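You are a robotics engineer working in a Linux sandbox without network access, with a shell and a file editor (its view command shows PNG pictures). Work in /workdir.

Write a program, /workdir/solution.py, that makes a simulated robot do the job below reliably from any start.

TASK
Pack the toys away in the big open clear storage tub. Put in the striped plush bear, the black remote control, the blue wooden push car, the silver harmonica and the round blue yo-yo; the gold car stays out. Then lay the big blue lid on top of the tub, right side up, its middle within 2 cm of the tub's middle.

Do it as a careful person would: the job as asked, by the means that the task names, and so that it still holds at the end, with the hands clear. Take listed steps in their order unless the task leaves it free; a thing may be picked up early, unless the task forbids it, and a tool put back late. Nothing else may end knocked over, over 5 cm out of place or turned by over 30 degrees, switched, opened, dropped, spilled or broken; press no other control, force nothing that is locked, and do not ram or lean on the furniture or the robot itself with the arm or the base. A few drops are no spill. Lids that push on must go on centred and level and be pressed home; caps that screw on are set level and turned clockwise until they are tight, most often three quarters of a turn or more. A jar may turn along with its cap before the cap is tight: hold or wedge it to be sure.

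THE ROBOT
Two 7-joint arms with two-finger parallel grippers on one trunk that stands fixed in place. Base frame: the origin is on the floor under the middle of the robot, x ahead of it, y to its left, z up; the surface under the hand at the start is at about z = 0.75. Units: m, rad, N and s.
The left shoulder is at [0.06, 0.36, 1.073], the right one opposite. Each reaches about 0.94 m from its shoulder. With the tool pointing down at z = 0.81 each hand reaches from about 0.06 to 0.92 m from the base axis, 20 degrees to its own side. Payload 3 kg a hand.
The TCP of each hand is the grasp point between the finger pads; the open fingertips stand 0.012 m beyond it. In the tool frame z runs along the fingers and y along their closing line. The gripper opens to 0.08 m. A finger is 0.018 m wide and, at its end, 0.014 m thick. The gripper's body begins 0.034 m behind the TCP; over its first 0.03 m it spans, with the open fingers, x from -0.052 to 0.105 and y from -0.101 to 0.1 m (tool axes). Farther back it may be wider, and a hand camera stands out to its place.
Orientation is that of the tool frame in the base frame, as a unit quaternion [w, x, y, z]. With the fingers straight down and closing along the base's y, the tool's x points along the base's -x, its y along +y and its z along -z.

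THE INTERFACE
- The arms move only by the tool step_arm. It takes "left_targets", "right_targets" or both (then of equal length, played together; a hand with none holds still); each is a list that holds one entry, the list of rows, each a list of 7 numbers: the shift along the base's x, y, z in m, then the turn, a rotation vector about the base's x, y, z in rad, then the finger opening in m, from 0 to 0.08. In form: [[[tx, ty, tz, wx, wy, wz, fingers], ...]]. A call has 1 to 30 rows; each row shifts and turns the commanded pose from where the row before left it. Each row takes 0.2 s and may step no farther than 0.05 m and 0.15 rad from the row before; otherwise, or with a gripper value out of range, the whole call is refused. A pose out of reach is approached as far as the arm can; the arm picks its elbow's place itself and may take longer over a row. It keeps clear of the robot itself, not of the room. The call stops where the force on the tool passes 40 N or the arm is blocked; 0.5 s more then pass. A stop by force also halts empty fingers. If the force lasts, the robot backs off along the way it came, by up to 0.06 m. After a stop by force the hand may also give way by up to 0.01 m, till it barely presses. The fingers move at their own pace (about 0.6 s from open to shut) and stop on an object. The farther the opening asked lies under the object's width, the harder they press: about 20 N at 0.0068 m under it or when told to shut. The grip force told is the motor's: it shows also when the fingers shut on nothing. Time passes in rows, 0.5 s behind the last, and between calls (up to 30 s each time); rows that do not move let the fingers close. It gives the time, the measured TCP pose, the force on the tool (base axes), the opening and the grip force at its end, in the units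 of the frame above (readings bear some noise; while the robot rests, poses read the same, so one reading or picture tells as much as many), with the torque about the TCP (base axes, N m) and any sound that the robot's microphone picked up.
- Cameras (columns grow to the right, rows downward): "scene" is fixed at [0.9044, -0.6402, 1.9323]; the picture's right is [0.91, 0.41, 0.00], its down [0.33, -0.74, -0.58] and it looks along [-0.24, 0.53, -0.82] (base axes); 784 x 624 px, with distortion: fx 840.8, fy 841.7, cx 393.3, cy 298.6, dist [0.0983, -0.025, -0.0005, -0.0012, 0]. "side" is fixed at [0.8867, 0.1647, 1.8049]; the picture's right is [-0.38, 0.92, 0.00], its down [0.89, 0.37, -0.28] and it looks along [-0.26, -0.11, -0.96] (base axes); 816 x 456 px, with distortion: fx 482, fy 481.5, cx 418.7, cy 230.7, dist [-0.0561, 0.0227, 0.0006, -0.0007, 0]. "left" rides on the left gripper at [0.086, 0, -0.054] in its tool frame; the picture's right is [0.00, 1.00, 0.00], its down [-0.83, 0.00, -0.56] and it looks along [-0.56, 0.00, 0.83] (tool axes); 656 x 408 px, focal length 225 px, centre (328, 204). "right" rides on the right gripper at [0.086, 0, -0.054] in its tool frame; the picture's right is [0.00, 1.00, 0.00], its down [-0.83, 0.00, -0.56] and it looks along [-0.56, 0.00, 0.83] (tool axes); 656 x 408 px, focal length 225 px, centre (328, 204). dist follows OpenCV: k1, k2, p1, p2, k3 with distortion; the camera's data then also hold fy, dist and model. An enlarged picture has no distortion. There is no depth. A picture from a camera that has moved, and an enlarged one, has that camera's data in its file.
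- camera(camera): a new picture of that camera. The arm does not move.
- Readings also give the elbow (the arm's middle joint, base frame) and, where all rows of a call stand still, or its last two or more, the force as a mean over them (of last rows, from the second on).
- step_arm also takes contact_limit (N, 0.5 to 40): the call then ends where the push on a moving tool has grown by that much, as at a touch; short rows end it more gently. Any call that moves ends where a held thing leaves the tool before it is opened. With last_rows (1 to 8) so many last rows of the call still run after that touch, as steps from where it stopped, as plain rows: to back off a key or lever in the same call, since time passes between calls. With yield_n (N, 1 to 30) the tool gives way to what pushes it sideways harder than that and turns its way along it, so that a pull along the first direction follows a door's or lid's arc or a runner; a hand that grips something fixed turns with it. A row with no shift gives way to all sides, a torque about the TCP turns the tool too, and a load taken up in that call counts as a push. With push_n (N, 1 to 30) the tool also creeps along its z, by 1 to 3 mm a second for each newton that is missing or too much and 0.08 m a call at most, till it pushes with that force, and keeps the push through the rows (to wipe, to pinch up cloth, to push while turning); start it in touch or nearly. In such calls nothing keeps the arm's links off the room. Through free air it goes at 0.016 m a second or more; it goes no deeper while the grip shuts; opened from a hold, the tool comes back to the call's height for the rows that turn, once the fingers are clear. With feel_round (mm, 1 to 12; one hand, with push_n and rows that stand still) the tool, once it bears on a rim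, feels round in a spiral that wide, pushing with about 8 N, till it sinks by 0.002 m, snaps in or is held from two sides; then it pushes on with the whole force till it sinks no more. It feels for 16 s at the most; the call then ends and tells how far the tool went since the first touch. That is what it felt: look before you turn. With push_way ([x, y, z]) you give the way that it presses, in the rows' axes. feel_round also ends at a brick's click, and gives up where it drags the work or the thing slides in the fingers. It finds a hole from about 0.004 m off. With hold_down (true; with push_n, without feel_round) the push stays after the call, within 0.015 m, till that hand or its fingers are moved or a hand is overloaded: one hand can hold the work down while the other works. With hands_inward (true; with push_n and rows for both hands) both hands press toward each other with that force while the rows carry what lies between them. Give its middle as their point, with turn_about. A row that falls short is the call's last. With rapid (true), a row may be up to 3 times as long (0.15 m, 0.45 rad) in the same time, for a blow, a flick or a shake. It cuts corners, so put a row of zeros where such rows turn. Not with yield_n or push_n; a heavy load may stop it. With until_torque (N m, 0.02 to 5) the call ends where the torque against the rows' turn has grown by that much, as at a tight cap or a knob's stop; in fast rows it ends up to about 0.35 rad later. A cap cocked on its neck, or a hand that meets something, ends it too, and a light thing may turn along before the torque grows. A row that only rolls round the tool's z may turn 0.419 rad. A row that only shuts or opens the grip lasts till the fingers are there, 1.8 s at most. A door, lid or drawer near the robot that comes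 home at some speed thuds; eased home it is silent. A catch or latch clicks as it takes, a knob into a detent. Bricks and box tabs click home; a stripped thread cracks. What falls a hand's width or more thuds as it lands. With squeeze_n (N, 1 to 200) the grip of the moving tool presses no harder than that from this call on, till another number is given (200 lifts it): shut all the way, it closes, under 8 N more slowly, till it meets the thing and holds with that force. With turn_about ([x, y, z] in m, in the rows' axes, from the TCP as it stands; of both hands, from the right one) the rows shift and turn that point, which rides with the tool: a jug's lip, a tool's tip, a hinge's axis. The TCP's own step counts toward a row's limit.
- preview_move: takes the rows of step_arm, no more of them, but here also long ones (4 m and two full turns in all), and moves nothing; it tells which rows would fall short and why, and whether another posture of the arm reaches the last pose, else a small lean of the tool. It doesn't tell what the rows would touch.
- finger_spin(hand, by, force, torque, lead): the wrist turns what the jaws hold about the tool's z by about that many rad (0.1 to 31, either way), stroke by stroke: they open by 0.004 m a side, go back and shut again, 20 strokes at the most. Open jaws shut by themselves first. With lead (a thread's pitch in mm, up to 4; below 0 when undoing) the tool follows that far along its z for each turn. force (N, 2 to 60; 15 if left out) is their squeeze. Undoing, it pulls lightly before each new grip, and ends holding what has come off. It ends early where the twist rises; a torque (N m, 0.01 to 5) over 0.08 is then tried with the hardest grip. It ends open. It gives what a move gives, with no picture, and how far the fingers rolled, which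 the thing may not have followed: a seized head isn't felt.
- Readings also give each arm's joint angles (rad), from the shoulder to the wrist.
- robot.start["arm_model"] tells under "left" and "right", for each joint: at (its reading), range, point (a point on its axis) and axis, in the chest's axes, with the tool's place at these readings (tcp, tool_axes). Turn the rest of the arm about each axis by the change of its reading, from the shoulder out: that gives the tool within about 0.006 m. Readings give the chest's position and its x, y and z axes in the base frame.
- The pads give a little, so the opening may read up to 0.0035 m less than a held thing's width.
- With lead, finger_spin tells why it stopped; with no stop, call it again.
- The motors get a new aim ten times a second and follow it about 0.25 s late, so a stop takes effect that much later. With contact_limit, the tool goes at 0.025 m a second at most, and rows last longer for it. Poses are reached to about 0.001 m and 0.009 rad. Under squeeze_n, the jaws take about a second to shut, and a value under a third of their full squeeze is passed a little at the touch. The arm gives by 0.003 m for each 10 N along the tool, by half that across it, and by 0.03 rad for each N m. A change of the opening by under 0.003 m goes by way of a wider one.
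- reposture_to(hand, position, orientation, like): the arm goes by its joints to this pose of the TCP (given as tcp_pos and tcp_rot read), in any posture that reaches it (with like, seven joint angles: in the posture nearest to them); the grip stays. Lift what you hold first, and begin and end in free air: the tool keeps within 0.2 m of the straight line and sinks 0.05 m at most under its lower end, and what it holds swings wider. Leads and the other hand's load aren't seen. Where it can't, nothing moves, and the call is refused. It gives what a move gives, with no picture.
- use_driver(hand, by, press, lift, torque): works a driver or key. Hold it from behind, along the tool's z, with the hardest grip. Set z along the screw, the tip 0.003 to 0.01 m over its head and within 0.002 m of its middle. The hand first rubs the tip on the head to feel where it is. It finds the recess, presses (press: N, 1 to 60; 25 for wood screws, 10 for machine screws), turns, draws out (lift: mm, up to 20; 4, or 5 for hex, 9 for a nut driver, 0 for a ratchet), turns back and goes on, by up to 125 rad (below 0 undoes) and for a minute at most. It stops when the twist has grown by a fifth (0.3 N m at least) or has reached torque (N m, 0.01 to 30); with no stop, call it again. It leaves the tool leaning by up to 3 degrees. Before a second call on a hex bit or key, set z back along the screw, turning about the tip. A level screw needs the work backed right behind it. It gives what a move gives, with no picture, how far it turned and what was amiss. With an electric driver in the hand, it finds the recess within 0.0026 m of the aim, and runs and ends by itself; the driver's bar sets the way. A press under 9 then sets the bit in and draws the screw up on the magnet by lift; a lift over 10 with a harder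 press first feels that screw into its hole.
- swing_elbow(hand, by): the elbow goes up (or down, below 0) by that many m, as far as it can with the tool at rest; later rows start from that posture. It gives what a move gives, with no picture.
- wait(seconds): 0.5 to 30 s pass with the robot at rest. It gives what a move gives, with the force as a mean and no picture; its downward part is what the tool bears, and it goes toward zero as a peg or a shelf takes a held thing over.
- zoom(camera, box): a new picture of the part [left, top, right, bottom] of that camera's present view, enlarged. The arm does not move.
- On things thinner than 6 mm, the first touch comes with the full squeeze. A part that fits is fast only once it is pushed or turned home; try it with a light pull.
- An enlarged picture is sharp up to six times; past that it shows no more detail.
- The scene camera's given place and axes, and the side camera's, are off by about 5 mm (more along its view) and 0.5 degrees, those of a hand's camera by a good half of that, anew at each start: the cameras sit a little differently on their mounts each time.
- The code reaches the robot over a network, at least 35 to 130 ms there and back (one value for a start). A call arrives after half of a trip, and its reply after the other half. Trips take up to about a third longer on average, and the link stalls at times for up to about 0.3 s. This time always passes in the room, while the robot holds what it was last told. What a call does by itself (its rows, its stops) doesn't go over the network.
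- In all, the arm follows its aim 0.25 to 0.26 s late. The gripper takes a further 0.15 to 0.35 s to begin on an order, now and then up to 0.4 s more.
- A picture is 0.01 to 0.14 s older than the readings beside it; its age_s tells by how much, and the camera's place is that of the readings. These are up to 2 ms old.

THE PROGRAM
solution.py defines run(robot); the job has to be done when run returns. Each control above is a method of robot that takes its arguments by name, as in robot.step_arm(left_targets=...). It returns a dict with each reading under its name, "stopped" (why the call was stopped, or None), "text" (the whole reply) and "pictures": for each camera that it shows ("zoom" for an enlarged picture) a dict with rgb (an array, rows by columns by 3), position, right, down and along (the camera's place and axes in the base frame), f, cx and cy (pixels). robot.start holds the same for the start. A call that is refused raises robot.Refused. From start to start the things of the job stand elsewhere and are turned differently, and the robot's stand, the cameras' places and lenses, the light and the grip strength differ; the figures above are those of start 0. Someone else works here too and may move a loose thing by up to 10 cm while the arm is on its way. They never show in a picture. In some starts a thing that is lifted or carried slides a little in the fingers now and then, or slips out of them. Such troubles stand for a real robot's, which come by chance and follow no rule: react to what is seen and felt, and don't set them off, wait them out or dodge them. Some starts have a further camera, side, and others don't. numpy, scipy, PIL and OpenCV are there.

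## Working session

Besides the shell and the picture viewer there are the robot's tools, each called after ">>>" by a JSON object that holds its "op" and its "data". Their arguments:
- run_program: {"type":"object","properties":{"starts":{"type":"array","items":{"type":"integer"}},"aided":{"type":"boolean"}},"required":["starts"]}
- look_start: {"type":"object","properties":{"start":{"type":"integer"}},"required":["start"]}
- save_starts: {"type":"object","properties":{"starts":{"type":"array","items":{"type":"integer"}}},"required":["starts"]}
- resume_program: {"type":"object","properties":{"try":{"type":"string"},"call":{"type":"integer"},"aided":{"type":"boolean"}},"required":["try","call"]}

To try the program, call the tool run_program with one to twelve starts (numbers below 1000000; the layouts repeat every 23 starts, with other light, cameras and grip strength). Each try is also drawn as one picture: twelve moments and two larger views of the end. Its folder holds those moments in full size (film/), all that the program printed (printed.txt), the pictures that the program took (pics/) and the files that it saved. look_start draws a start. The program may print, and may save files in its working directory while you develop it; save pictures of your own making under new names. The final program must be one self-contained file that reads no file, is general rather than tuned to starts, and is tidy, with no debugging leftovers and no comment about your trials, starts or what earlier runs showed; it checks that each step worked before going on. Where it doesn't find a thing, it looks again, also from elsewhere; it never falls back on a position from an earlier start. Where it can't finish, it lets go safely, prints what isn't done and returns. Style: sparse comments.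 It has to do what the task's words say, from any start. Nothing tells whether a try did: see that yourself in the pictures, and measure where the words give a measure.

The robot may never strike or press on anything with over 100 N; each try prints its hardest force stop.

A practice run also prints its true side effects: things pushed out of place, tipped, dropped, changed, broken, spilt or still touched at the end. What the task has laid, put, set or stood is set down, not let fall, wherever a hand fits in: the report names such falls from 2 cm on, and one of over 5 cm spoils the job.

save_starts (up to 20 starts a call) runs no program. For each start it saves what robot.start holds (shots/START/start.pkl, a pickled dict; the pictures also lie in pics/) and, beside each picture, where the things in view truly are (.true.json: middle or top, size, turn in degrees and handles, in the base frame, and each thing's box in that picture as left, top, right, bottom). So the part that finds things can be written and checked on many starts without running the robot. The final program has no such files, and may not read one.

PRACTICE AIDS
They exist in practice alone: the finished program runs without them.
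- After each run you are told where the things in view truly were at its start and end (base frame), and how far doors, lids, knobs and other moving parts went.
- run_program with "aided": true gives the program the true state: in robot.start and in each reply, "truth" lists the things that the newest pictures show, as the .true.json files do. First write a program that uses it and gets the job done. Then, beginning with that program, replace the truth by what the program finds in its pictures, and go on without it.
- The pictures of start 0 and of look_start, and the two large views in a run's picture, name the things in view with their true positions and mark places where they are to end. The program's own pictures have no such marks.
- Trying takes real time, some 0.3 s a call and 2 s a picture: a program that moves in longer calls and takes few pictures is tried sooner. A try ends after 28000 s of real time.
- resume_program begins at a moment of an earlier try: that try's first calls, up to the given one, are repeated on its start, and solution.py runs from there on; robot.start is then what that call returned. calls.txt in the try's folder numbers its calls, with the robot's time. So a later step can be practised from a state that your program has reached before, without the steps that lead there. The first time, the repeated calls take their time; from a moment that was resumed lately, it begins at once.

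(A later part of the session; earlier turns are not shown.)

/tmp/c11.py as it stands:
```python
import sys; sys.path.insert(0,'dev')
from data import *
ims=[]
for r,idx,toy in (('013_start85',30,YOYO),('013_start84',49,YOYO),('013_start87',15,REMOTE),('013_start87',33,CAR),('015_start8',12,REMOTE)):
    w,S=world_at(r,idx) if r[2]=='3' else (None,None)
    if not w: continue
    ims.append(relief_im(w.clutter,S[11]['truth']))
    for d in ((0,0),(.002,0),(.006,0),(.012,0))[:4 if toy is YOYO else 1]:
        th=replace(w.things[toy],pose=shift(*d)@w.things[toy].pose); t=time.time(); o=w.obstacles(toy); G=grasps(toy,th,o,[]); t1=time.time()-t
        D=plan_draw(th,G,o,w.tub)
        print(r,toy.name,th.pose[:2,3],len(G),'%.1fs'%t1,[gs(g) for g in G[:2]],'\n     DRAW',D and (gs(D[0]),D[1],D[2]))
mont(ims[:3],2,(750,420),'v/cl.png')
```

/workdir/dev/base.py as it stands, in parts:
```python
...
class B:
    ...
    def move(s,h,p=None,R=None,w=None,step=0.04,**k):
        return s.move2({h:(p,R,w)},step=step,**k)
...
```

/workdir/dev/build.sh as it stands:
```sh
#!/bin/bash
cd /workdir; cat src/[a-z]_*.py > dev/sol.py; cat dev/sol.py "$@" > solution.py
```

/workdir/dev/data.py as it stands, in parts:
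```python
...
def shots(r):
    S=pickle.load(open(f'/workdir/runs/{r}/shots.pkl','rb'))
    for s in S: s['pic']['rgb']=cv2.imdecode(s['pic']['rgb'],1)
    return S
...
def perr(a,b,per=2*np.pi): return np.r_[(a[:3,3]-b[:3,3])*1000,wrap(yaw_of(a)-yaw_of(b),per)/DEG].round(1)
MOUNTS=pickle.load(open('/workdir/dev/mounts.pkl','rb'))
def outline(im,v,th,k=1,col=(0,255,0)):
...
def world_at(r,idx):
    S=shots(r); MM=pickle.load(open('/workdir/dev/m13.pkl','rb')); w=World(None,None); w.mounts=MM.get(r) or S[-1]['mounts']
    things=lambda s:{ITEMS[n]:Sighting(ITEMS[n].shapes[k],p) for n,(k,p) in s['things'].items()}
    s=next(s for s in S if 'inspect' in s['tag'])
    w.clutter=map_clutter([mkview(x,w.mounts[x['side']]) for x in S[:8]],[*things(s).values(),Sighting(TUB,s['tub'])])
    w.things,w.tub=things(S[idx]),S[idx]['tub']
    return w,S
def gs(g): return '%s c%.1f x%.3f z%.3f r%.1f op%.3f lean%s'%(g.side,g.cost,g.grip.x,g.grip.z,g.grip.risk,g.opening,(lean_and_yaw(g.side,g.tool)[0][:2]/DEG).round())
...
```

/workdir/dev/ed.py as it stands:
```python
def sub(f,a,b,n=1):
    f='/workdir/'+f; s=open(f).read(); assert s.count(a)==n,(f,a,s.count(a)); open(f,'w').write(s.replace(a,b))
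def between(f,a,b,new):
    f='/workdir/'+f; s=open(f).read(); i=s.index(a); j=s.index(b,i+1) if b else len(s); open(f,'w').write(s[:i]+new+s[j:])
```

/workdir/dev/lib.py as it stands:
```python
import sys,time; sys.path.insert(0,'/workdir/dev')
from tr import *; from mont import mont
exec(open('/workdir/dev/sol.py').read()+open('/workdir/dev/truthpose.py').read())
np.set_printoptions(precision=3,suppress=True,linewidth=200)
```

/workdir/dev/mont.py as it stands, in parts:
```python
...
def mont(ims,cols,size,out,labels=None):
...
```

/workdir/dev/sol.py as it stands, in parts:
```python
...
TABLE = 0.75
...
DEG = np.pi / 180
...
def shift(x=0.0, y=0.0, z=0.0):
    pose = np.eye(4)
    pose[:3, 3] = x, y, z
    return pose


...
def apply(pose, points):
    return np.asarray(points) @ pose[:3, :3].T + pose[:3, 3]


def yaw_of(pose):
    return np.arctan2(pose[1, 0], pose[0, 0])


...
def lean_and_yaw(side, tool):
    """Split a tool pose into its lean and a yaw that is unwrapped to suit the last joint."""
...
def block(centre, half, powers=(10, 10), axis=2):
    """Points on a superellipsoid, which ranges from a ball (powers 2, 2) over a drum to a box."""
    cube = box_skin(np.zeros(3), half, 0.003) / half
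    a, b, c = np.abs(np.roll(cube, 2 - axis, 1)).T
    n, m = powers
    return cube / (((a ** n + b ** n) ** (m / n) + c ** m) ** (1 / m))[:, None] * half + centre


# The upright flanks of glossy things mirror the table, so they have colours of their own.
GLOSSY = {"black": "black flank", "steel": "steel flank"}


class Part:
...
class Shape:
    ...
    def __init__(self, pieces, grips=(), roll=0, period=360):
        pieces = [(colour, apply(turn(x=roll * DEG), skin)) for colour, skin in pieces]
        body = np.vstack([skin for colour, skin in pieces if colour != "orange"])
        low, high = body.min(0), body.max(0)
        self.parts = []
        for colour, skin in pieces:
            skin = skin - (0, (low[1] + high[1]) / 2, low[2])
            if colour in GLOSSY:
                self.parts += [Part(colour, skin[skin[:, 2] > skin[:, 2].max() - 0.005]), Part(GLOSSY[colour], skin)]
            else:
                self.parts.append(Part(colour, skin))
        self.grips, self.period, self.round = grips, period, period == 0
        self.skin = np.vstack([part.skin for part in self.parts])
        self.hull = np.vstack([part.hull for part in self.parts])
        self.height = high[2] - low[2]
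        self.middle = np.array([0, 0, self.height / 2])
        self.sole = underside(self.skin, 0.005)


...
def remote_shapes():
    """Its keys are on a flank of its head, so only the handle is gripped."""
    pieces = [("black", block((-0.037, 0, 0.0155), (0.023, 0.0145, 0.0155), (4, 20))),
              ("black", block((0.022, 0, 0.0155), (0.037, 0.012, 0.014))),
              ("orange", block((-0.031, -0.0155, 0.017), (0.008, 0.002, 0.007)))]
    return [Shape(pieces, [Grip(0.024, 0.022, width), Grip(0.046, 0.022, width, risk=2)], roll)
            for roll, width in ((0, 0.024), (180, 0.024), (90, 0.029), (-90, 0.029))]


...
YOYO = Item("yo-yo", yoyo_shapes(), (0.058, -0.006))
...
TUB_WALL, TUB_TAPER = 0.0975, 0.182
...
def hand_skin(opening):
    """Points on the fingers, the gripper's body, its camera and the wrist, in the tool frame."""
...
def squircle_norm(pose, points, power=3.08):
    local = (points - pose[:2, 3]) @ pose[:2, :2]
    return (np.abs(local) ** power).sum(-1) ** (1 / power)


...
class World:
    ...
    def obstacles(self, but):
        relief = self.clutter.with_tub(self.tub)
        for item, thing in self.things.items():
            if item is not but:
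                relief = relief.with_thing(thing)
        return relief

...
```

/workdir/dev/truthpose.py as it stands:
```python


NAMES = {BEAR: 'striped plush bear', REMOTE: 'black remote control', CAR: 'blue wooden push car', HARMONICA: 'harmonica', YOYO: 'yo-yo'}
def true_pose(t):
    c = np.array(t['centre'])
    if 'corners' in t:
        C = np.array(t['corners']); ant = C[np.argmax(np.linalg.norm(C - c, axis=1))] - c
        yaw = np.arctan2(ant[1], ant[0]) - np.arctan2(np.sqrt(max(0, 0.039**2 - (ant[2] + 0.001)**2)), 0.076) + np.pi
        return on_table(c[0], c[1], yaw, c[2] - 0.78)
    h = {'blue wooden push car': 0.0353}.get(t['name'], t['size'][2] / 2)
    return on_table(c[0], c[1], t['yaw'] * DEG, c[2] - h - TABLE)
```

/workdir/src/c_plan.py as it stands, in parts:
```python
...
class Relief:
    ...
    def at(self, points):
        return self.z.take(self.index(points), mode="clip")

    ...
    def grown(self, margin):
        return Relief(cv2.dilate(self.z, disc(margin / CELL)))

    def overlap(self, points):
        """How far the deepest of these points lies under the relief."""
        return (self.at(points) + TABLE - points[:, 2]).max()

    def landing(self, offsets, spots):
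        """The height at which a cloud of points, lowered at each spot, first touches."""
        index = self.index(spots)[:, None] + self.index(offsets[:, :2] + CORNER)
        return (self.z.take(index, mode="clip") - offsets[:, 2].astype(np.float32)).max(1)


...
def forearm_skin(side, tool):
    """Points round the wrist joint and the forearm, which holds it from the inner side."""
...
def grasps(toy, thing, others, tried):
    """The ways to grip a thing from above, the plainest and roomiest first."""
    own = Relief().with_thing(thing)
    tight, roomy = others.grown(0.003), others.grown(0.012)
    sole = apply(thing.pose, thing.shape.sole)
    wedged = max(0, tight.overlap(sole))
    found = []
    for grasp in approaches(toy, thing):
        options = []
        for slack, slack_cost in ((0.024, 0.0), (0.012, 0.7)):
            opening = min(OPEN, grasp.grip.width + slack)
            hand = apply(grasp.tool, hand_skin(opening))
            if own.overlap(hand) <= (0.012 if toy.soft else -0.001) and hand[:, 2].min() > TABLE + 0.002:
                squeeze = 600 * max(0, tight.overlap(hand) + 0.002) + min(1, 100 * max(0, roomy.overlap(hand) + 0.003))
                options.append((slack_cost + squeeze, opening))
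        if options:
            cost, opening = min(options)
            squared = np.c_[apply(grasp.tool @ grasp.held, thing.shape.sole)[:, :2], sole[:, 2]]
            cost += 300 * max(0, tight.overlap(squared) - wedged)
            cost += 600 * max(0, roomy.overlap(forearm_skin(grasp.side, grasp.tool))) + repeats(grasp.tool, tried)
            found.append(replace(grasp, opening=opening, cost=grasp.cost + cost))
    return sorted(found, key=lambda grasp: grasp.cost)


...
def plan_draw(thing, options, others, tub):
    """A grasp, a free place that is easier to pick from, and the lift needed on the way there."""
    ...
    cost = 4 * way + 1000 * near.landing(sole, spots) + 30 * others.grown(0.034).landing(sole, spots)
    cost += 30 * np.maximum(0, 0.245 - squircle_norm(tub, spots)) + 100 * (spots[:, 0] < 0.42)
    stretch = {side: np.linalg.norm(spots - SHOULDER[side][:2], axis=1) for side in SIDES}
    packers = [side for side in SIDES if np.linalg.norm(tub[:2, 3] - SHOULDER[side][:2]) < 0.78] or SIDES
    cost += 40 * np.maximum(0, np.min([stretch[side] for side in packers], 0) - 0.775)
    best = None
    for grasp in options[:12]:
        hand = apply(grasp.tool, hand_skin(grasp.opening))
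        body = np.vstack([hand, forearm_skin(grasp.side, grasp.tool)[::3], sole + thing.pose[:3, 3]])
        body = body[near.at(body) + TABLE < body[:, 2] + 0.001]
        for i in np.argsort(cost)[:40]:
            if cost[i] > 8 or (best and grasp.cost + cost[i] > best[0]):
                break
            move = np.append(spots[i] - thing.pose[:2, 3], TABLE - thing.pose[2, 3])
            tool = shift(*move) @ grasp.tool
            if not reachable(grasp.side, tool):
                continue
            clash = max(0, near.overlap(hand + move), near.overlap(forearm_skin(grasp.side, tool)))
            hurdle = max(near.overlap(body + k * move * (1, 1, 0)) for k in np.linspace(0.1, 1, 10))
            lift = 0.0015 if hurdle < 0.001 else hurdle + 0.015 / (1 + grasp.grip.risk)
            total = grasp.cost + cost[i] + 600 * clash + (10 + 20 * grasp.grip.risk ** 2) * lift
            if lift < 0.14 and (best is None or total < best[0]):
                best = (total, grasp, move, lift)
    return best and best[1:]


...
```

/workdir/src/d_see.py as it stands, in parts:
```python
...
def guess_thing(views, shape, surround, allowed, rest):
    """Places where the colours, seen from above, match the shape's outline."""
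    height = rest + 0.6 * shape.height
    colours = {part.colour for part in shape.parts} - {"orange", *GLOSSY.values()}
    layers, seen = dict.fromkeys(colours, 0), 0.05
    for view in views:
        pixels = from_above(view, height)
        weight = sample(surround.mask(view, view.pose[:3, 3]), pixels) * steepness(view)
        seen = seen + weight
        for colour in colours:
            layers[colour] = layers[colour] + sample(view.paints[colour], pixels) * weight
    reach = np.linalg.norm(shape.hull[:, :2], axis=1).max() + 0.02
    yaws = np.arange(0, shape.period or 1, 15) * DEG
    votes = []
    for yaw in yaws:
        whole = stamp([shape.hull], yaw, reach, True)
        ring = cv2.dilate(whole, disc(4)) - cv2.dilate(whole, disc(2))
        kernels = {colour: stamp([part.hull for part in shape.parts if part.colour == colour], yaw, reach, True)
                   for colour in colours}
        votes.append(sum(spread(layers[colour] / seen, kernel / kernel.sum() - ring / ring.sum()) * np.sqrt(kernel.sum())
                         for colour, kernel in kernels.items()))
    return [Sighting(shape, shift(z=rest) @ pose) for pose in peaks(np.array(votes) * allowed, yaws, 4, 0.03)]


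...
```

```bash
cd /workdir && python - <<'E'
import sys; sys.path.insert(0,'/workdir/dev')
from ed import *
sub('src/c_plan.py','''    def landing(self''','''    def hurdle(self, points, move):
        """How far the points that are clear now must rise to stay clear along this level move."""
        points = points[self.at(points) + TABLE < points[:, 2] + 0.001]
        return max(self.overlap(points + part * move * (1, 1, 0)) for part in np.linspace(0.05, 1, 20))

    def landing(self''')
sub('src/c_plan.py','''        body = body[near.at(body) + TABLE < body[:, 2] + 0.001]
''','')
sub('src/c_plan.py','''max(near.overlap(body + k * move * (1, 1, 0)) for k in np.linspace(0.1, 1, 10))''','''max(near.hurdle(body, move), others.hurdle(body, move))''')
E
dev/build.sh dev/truthpose.py dev/aid2.py; python /tmp/c11.py; python - <<'E'
import sys; sys.path.insert(0,'/workdir/dev')
from data import *
w,S=world_at('016_start85',34); th=w.things[YOYO]; o=w.obstacles(YOYO); G=grasps(YOYO,th,o,[]); D=plan_draw(th,G,o,w.tub); print(gs(D[0]),D[1:], w.tub[:2,3], yaw_of(w.tub)/DEG)
g=D[0]; hand=apply(g.tool,hand_skin(g.opening)); fa=forearm_skin(g.side,g.tool); sole=apply(th.pose,th.shape.sole)
for mv in (D[1],np.array([-.127,-.1,0])):
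  for n,p in (('hand',hand),('fa',fa),('sole',sole)): print(n,[round(1000*o.overlap(p+k*mv)) for k in np.linspace(0,1,11)],[round(1000*o.grown(.012).overlap(p+k*mv)) for k in np.linspace(0,1,11)])
E
```

```text
013_start85 yo-yo [0.897 0.031] 45 0.6s ['left c9.1 x0.015 z0.029 r4.8 op0.079 lean[-10. -33.]', 'left c9.1 x0.015 z0.029 r4.8 op0.079 lean[-12. -33.]'] 
     DRAW ('left c9.1 x0.015 z0.029 r4.8 op0.079 lean[-12. -33.]', array([-0.137, -0.111,  0.   ]), np.float64(0.005920816283943664))
013_start85 yo-yo [0.899 0.031] 40 0.5s ['left c12.0 x0.013 z0.029 r3.6 op0.079 lean[-18. -34.]', 'left c12.1 x0.013 z0.029 r3.6 op0.079 lean[-12. -36.]'] 
     DRAW ('left c12.1 x0.013 z0.029 r3.6 op0.079 lean[-12. -36.]', array([-0.139, -0.111,  0.   ]), np.float64(0.018465920218929642))
013_start85 yo-yo [0.903 0.031] 28 0.5s ['left c17.9 x0.016 z0.029 r6.5 op0.079 lean[-18. -34.]', 'left c18.0 x0.016 z0.029 r6.5 op0.079 lean[-12. -37.]'] 
     DRAW ('left c18.1 x0.016 z0.029 r6.5 op0.079 lean[-12. -37.]', array([-0.143, -0.111,  0.   ]), np.float64(0.019613063200431213))
013_start85 yo-yo [0.909 0.031] 7 0.5s ['left c38.5 x0.018 z0.029 r10.0 op0.079 lean[-27. -38.]', 'left c40.0 x0.018 z0.029 r10.0 op0.079 lean[-21. -41.]'] 
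     DRAW ('left c38.5 x0.018 z0.029 r10.0 op0.079 lean[-27. -38.]', array([-0.099,  0.139,  0.   ]), np.float64(0.04618748256871754))
013_start84 yo-yo [0.898 0.018] 28 0.6s ['left c6.8 x0.013 z0.029 r3.6 op0.079 lean[-20. -37.]', 'left c6.8 x0.013 z0.029 r3.6 op0.079 lean[-13. -40.]'] 
     DRAW ('left c6.8 x0.013 z0.029 r3.6 op0.079 lean[-13. -40.]', array([-0.118, -0.098,  0.   ]), 0.0015)
013_start84 yo-yo [0.9   0.018] 22 0.6s ['left c7.1 x0.013 z0.029 r3.6 op0.079 lean[-22. -41.]', 'left c8.7 x0.013 z0.029 r3.6 op0.079 lean[-20. -42.]'] 
     DRAW ('left c9.7 x0.016 z0.029 r6.5 op0.079 lean[-13. -40.]', array([-0.12 , -0.098,  0.   ]), 0.0015)
013_start84 yo-yo [0.904 0.018] 7 0.6s ['left c13.5 x0.018 z0.029 r10.0 op0.079 lean[-22. -41.]', 'left c15.1 x0.018 z0.029 r10.0 op0.079 lean[-27. -38.]'] 
     DRAW ('left c15.1 x0.018 z0.029 r10.0 op0.079 lean[-27. -38.]', array([-0.124, -0.098,  0.   ]), 0.0015)
013_start84 yo-yo [0.91  0.018] 0 0.5s [] 
     DRAW None
013_start87 remote control [ 0.772 -0.354] 199 0.4s ['right c12.7 x0.024 z0.022 r0.0 op0.036 lean[-8. -1.]', 'right c12.7 x0.024 z0.022 r0.0 op0.036 lean[-8. -1.]'] 
     DRAW ('right c12.7 x0.024 z0.022 r0.0 op0.036 lean[-8. -1.]', array([-0.032,  0.034,  0.   ]), np.float64(0.019490104800235816))
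013_start87 push car [0.899 0.225] 715 1.2s ['left c3.0 x0.044 z0.032 r2.0 op0.080 lean[  9. -13.]', 'left c3.5 x0.044 z0.032 r2.0 op0.080 lean[ 14. -20.]'] 
     DRAW ('left c3.0 x0.044 z0.032 r2.0 op0.080 lean[  9. -13.]', array([-0.079,  0.025,  0.   ]), 0.0015)
left c9.2 x0.016 z0.029 r6.5 op0.079 lean[-13. -31.] (array([-0.127, -0.1  ,  0.   ]), np.float64(0.0036728270979836646)) [0.556 0.192] 82.06475394339135
hand [-14, -14, -14, -14, -14, -14, -14, -14, -14, -14, -14] [-14, -14, -14, -14, -14, -14, -14, -14, -14, -14, -14]
fa [-28, -18, -7, 1, 6, 6, 6, 6, 2, -3, -13] [-6, 1, 2, 6, 6, 8, 8, 8, 6, 2, -2]
sole [0, 0, 0, 0, 0, 0, 0, 0, 0, 0, 0] [0, 0, 0, 0, 0, 0, 0, 0, 0, 0, 0]
hand [-14, -14, -14, -14, -14, -14, -14, -14, -14, -14, -14] [-14, -14, -14, -14, -14, -14, -14, -14, -14, -14, -14]
fa [-28, -18, -7, 1, 6, 6, 6, 6, 2, -3, -13] [-6, 1, 2, 6, 6, 8, 8, 8, 6, 2, -2]
sole [0, 0, 0, 0, 0, 0, 0, 0, 0, 0, 0] [0, 0, 0, 0, 0, 0, 0, 0, 0, 0, 0]
```

```bash
cd /workdir && python - <<'E'
import sys; sys.path.insert(0,'/workdir/dev')
from ed import *
sub('src/c_plan.py','forearm_skin(grasp.side, grasp.tool)[::3]','forearm_skin(grasp.side, grasp.tool)')
E
dev/build.sh dev/truthpose.py dev/aid2.py; python /tmp/c11.py | grep DRAW; python - <<'E'
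import sys; sys.path.insert(0,'/workdir/dev')
from data import *
for r in ('016_start85','016_start62'):
  S=shots(r); i=next(i for i,s in enumerate(S) if 'take' in s['tag'] and np.linalg.norm(np.array(s['last'][s['side']+'_tcp_pos'][:2])-s['truth']['yo-yo']['centre'][:2])<.03)
  w,S=world_at(r,i); th=w.things[YOYO]; o=w.obstacles(YOYO); G=grasps(YOYO,th,o,[]); t=time.time(); D=plan_draw(th,G,o,w.tub); print(gs(D[0]),D[1:], time.time()-t)
E
grep -n -E "push car|stow|feel" runs/016_start87/log.txt | cut -c1-170
```

```text
     DRAW ('left c9.1 x0.015 z0.029 r4.8 op0.079 lean[-10. -33.]', array([-0.137, -0.091,  0.   ]), np.float64(0.009929076821876904))
     DRAW ('left c12.1 x0.013 z0.029 r3.6 op0.079 lean[-12. -36.]', array([-0.139, -0.111,  0.   ]), np.float64(0.021456269375687197))
     DRAW ('left c18.1 x0.016 z0.029 r6.5 op0.079 lean[-12. -37.]', array([-0.143, -0.111,  0.   ]), np.float64(0.022558342810528154))
     DRAW ('left c38.5 x0.018 z0.029 r10.0 op0.079 lean[-27. -38.]', array([-0.099,  0.139,  0.   ]), np.float64(0.046565437156805854))
     DRAW ('left c6.8 x0.013 z0.029 r3.6 op0.079 lean[-13. -40.]', array([-0.118, -0.098,  0.   ]), 0.0015)
     DRAW ('left c9.6 x0.015 z0.029 r4.8 op0.079 lean[-19. -38.]', array([-0.12 , -0.098,  0.   ]), np.float64(0.0056087400585291495))
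     DRAW ('left c15.1 x0.018 z0.029 r10.0 op0.079 lean[-27. -38.]', array([-0.124, -0.098,  0.   ]), np.float64(0.00905743868707933))
     DRAW None
     DRAW ('right c12.7 x0.024 z0.022 r0.0 op0.036 lean[-8. -1.]', array([-0.032,  0.034,  0.   ]), np.float64(0.019490104800235816))
     DRAW ('left c3.0 x0.044 z0.032 r2.0 op0.080 lean[  9. -13.]', array([-0.079,  0.025,  0.   ]), 0.0015)
left c10.8 x0.016 z0.029 r6.5 op0.079 lean[ -9. -34.] (array([-0.137, -0.11 ,  0.   ]), np.float64(0.0059238947315838324)) 1.5789754390716553
left c11.1 x0.016 z0.029 r6.5 op0.079 lean[ -6. -34.] (array([-0.138, -0.111,  0.   ]), np.float64(0.005622054921064044)) 1.5349502563476562
5:[31/15]   feel left 0.003
8:[33/16]   stow fall 0.005 cost 0.011
25:[79/27]   stow fall 0.009 cost 0.011
31:[98/30] TAKE push car left cost 3.000 grip (0.044 0.000 2) lean [  9. -13.]
38:[116/36] TAKE push car left cost 0.000 grip (-0.009 1.571 0.000) lean [ 0. -0.]
42:[122/38]   stow fall 0.005 cost 0.017
44:[126/39]   feel left 0.023
46:[131/40]   feel left 0.020
48:[139/41]    t 310 blue wooden push car moved [-0.002  0.001 -0.021] tilt 0
56:[158/46]   feel left 0.010
63:[174/52]   stow fall 0.001 cost 0.015
70:[192/57]   stow fall 0.000 cost 0.039
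72:[197/58]   feel left 0.005
77:[211/61]   feel left 0.003
87:[224/65]   feel left 0.013
```

```bash
cd /workdir && sed -n 36,58p runs/016_start87/log.txt | cut -c1-200; sed -n 124,138p runs/016_start87/calls.txt | cut -c1-420
```

```text
[112/34] find car e[0 0 0] y0 t0/0 s0.85
[116/36] inspect tub e[-1  0] y0 bear e[-2  0 -2] y0 t7/None s0.54 cont e[1 0 0] y0 t0/0 s0.52
[116/36] TAKE push car left cost 0.000 grip (-0.009 1.571 0.000) lean [ 0. -0.]
[118/37]   recheck car e[0 0 0] y0 t0/0 s0.86 drift 0.001
[121/38]   recheck car e[0 0 0] y0 t0/0 s0.76 drift 0.000
[122/38]   width 0.056
[122/38]   stow fall 0.005 cost 0.017
[124/39]   track True tub e[-1  0] y0
[126/39]   feel left 0.023
[129/40]   track True tub e[-1  0] y0
[131/40]   feel left 0.020
[134/41]   track True tub e[-1  0] y0
[139/41]    t 310 blue wooden push car moved [-0.002  0.001 -0.021] tilt 0
[144/43] inspect tub e[0 0] y0 bear e[-1  1 -2] y-0 t10/None s0.55 cont e[1 0 0] y-1 t0/0 s0.50 car e[ 1 -1 -4] y0 t3/0 s0.84
[144/43] TAKE harmonica left cost 3.500 grip (-0.034 0.000 2) lean [  3. -24.]
[146/44]   recheck harm e[ 2 -2  0] y0 t0/0 s0.87 drift 0.001
[149/45]   recheck harm e[-44 -18   0] y-79 t0/0 s0.37 drift 0.112
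[153/46]   recheck harm e[ 2 -2  0] y0 t0/0 s0.87 drift 0.000
[156/46]   width 0.028
[156/46]   DRAW [-0.109  0.045  0.   ] 0.007
[158/46]   feel left 0.010
[164/48] find harm e[ 1 -1  0] y-1 t0/0 s0.88
[168/50] inspect tub e[0 0] y0 bear e[-2  1 -1] y1 t9/None s0.54 cont e[0 0 0] y-0 t0/0 s0.51 car e[ 0  0 -3] y0 t3/0 s0.85
124 276.3 s camera
125 277.1 s step_arm
126 283.6 s step_arm
127 284.7 s wait
128 287.4 s step_arm
129 287.5 s camera
130 288.3 s step_arm
131 294.9 s step_arm
132 296.0 s wait
133 298.8 s step_arm
134 298.8 s camera
135 299.9 s step_arm
136 306.4 s step_arm
137 307.4 s step_arm
138 308.5 s wait
```

```bash
cd /workdir && cat > solution.py <<'E'
import pickle
def run(robot):
    r = robot.start
    print(r['text'][:900])
    o = robot.camera(camera='left')
    pickle.dump(({k: v for k, v in r.items() if k != 'pictures'}, o), open('state.pkl', 'wb'))
    o = robot.camera(camera='scene')
    for t in o['truth']:
        if t['name'] == 'clear storage tub':
            b = t['box']; print(t)
            robot.zoom(camera='scene', box=[b[0]-20, b[1]-20, b[2]+20, b[3]+20])
E
ls runs/016_start87
```

```text
calls.txt
film
film.png
log.txt
pics
printed.txt
shots.pkl
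solution.py
```

>>> {"op": "resume_program", "data": {"try": "016_start87", "call": 126, "aided": true}}

```text
start 87: the program crashed; ended at 284 s after 2 calls; force stops 0; side effects: wooden car is still touched; picture: runs/017_start87/film.png
truly, at the start (base frame, m): striped plush bear middle [0.646, -0.153, 0.78]; clear storage tub middle [0.471, 0.121, 0.804], turned 60.0 degrees; blue wooden push car middle [0.899, 0.225, 0.785], turned -146.0 degrees; black remote control middle [0.771, -0.352, 0.765], turned 5.0 degrees; yo-yo middle [0.701, 0.213, 0.768], turned -158.0 degrees; harmonica middle [0.876, 0.047, 0.76], turned -172.0 degrees; blue tub lid middle [0.401, -0.19, 0.757], turned -90.0 degrees; battery middle [0.56, 0.385, 0.761], turned 3.0 degrees; battery middle [0.56, 0.42, 0.761], turned 0.0 degrees; white battery tray middle [0.56, 0.42, 0.757], turned -90.0 degrees; battery middle [0.56, 0.455, 0.761], turned -3.0 degrees; kitchen scale tare button middle [0.729, 0.42, 0.769], slid to -0.0 (shut 0.0, open 0.002); sponge middle [0.55, 0.595, 0.766]; kitchen scale middle [0.815, 0.475, 0.759], turned -90.0 degrees; plastic cup middle [0.675, 0.62, 0.8], turned -90.0 degrees; surface spray bottle trigger middle [0.844, 0.62, 0.93], turned to -0.0 degrees (shut 0.0, open 20.0)
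truly, at the end (base frame, m): striped plush bear middle [0.411, 0.151, 0.786]; clear storage tub middle [0.471, 0.121, 0.804], turned 60.0 degrees; blue wooden push car middle [0.52, 0.095, 0.816], turned -120.0 degrees; black remote control middle [0.462, 0.088, 0.769], turned 63.0 degrees; yo-yo middle [0.701, 0.213, 0.768], turned -158.0 degrees; harmonica middle [0.876, 0.047, 0.76], turned -172.0 degrees; blue tub lid middle [0.401, -0.19, 0.757], turned -90.0 degrees; rear push car wheels middle [0.54, 0.13, 0.802], turned to 179.4 degrees (shut 0.0, open 360.0); front push car wheels middle [0.502, 0.065, 0.792], turned to -1.4 degrees (shut 0.0, open 360.0); black reverse key middle [0.474, 0.08, 0.77], slid to -0.0 (shut 0.0, open 0.002); orange forward key middle [0.462, 0.051, 0.77], slid to -0.0 (shut 0.0, open 0.002); battery middle [0.56, 0.385, 0.761], turned 3.0 degrees; battery middle [0.56, 0.42, 0.761], turned 0.0 degrees; white battery tray middle [0.56, 0.42, 0.757], turned -90.0 degrees; battery middle [0.56, 0.455, 0.761], turned -3.0 degrees; kitchen scale tare button middle [0.729, 0.42, 0.769], slid to -0.0 (shut 0.0, open 0.002)
truly, parts that move: kitchen scale tare button slides from 0 (shut) to 2 (open) mm: -0 at the start, -0 to -0 on the way, -0 at the end; surface spray bottle trigger turns from 0 (shut) to 20 (open) degrees: -0 at the start, -0 to -0 on the way, -0 at the end; rear axle turns from 0 (shut) to 360 (open) degrees: -0 at the start, -0 to -0 on the way, -0 at the end; orange forward key slides from 0 (shut) to 2 (open) mm: -0 at the start, -0 to -0 on the way, -0 at the end; left car door turns from 0 (shut) to 60 (open) degrees: 0 at the start, 0 to 0 on the way, 0 at the end; black reverse key slides from 0 (shut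) to 2 (open) mm: -0 at the start, -0 to -0 on the way, -0 at the end; front push car wheels turns from 0 (shut) to 360 (open) degrees: 0 at the start, -1.8 to 1.1 on the way, -1.4 at the end; clear pencil case lid turns from 0 (shut) to 110 (open) degrees: 134.7 at the start, 134.7 to 134.7 on the way, 134.7 at the end
clock: 283.6
left_tcp_pos: [0.5231, 0.0997, 0.8375]
left_tcp_rot: [0.018, 0.256, 0.964, 0.067]
left_contact_force: [0.2, 0.0, -0.6]
left_moment: [0.0, 0.0, 0.02]
left_width: 0.0558
left_gripper_force: 39.0
left_joint angles: [0.564, 0.354, -0.037, 2.279, -0.253, 0.524, 0.234]
left_elbow: [0.2192, 0.2624, 1.3403]
right_tcp_pos: [0.5226, -0.5998, 1.079]
right_tcp_rot: [0.001, -0.003, 1.0, 0.002]
right_contact_force: [-1.0, 0.4, 0.4]
right_moment: [-0.02, -0.02, 0.01]
right_width: 0.0795
right_gripper_force: 0.1
right_joint angles: [-0.356, -0.086, -0.12, 2.147, -0.007, 1.079, -0.478]
right_elbow: [0.1075, -0.3864, 1.3956]
left joints allow a turn about the tool's z of: [4.363, -2.618]
chest position: [-0.0001, 0.0, 1.0731]
chest axes: [[1.0, 0.0, 0.0], [0.0, 1.0, -0.0001], [0.0, 0.0001, 1.0]]
stopped in row 29 (left hand): the force on the tool changed by as much as was asked; the commande
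Traceback (most recent call last):
  File "solution.py", line 10, in run
    b = t['box']; print(t)
        ~^^^^^^^
KeyError: 'box'
```

```bash
cd /workdir && dev/build.sh dev/truthpose.py dev/aid2.py; ls runs/017_start87/pics; python - <<'E'
import sys; sys.path.insert(0,'/workdir/dev')
from data import *
r,o=pickle.load(open('runs/017_start87/state.pkl','rb'))
w,S=world_at('016_start87',38)
tool=shift(*r['left_tcp_pos']); tool[:3,:3]=Rotation.from_quat(np.roll(r['left_tcp_rot'],-1)).as_matrix()
print(tool, lean_and_yaw('left',tool)[0]/DEG)
H=hand_skin(.056); P=apply(tool,H); n=squircle_norm(w.tub,P[:,:2]); z=P[:,2]-TABLE
k=z<.115; cl=(TUB_WALL+TUB_TAPER*np.minimum(z,.108)-n)
for i in np.argsort(np.where(k,cl,9))[:6]: print(H[i],round(z[i],4),round(n[i],4),round(cl[i],4))
print(r['text'][-400:])
im=cv2.imread('runs/017_start87/pics/'+sorted(p for p in __import__('os').listdir('runs/017_start87/pics') if 'scene.png' in p)[-1])[:,:,::-1]
mont([o['pictures']['left']['rgb'],cv2.resize(im[130:330,200:520],None,fx=2,fy=2,interpolation=cv2.INTER_CUBIC)],2,(656,408),'v/a.png')
E
```

```text
158_left.json
158_left.png
159_scene.json
159_scene.png
[[-0.868  0.491  0.069  0.523]
 [ 0.496  0.86   0.12   0.1  ]
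 [-0.     0.138 -0.99   0.838]
 [ 0.     0.     0.     1.   ]] [ 6.898 -3.968  0.   ]
[-0.021 -0.1   -0.035] 0.1083 0.1099 0.0072
[-0.014 -0.1   -0.035] 0.1083 0.1068 0.0104
[-0.021 -0.092 -0.035] 0.1094 0.1041 0.0131
[-0.007 -0.1   -0.035] 0.1083 0.1041 0.0131
[ 0.    -0.1   -0.035] 0.1083 0.1018 0.0153
[-0.014 -0.092 -0.035] 0.1094 0.1005 0.0166
7, -0.007, 1.079, -0.478]
right_elbow: [0.1075, -0.3864, 1.3956]
left joints allow a turn about the tool's z of: [4.363, -2.618]
chest position: [-0.0001, 0.0, 1.0731]
chest axes: [[1.0, 0.0, 0.0], [0.0, 1.0, -0.0001], [0.0, 0.0001, 1.0]]
stopped in row 29 (left hand): the force on the tool changed by as much as was asked; the commanded pose now lies on the row's line, as far along as the tool got
```

View /workdir/v/a.png

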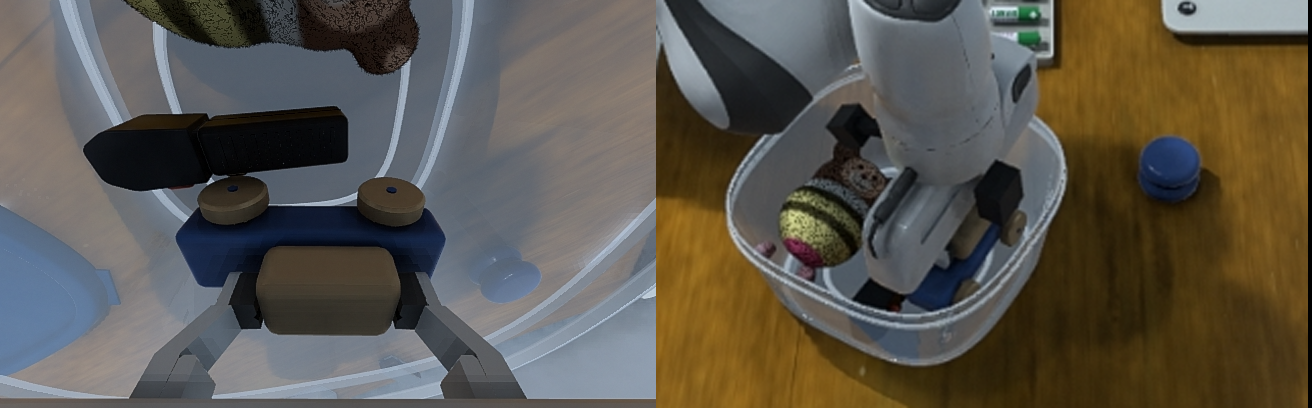

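```bash
cd /workdir; python - <<'E'
import sys; sys.path.insert(0,'/workdir/dev')
from data import *
r,o=pickle.load(open('runs/017_start87/state.pkl','rb'))
T={t['name']:t for t in o['truth']}
rem=true_pose(T['black remote control']); print(T['black remote control'])
for n,t in T.items():
    if 'key' in n: print(t, apply(np.linalg.inv(rem),t['centre']))
E
```

```text
{'name': 'black remote control', 'centre': [0.462, 0.088, 0.769], 'size': [0.118, 0.03, 0.031], 'yaw': 63.0, 'tilt': 0, 'foot_top_z': [0.754, 0.785]}
{'name': 'black reverse key', 'centre': [0.474, 0.08, 0.77], 'moves': 'slides', 'axis': [-0.89, 0.45, 0.0], 'now': -0.0, 'shut_open': [0.0, 0.002]} [-0.002 -0.014  0.016]
{'name': 'orange forward key', 'centre': [0.462, 0.051, 0.77], 'moves': 'slides', 'axis': [-0.89, 0.45, 0.0], 'now': -0.0, 'shut_open': [0.0, 0.002]} [-0.033 -0.017  0.016]
```

```bash
cd /workdir && python - <<'E'
import sys; sys.path.insert(0,'/workdir/dev')
from ed import *
sub('src/b_models.py','''              ("orange", block((-0.031, -0.0155, 0.017), (0.008, 0.002, 0.007)))]''','''              ("orange", block((-0.032, -0.0158, 0.0165), (0.008, 0.0027, 0.007))),
              ("black flank", block((-0.002, -0.0138, 0.0165), (0.007, 0.0027, 0.007)))]''')
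sub('src/b_models.py','''if colour != "orange"])''','''if colour not in KEYS])''')
sub('src/b_models.py','''"steel": "steel flank"}
''','''"steel": "steel flank"}
KEYS = ("orange", "black flank")
''')
sub('src/b_models.py','Its keys are on a flank of its head, so only the handle is gripped.','Its keys are on a flank of its front half, so only the rear half is gripped.')
sub('src/d_see.py','''{"orange", *GLOSSY.values()}''','''{*KEYS, *GLOSSY.values()}''')
E
dev/build.sh dev/truthpose.py dev/aid2.py; python -c "exec(open('dev/sol.py').read())"
```

```text
(no output)
```

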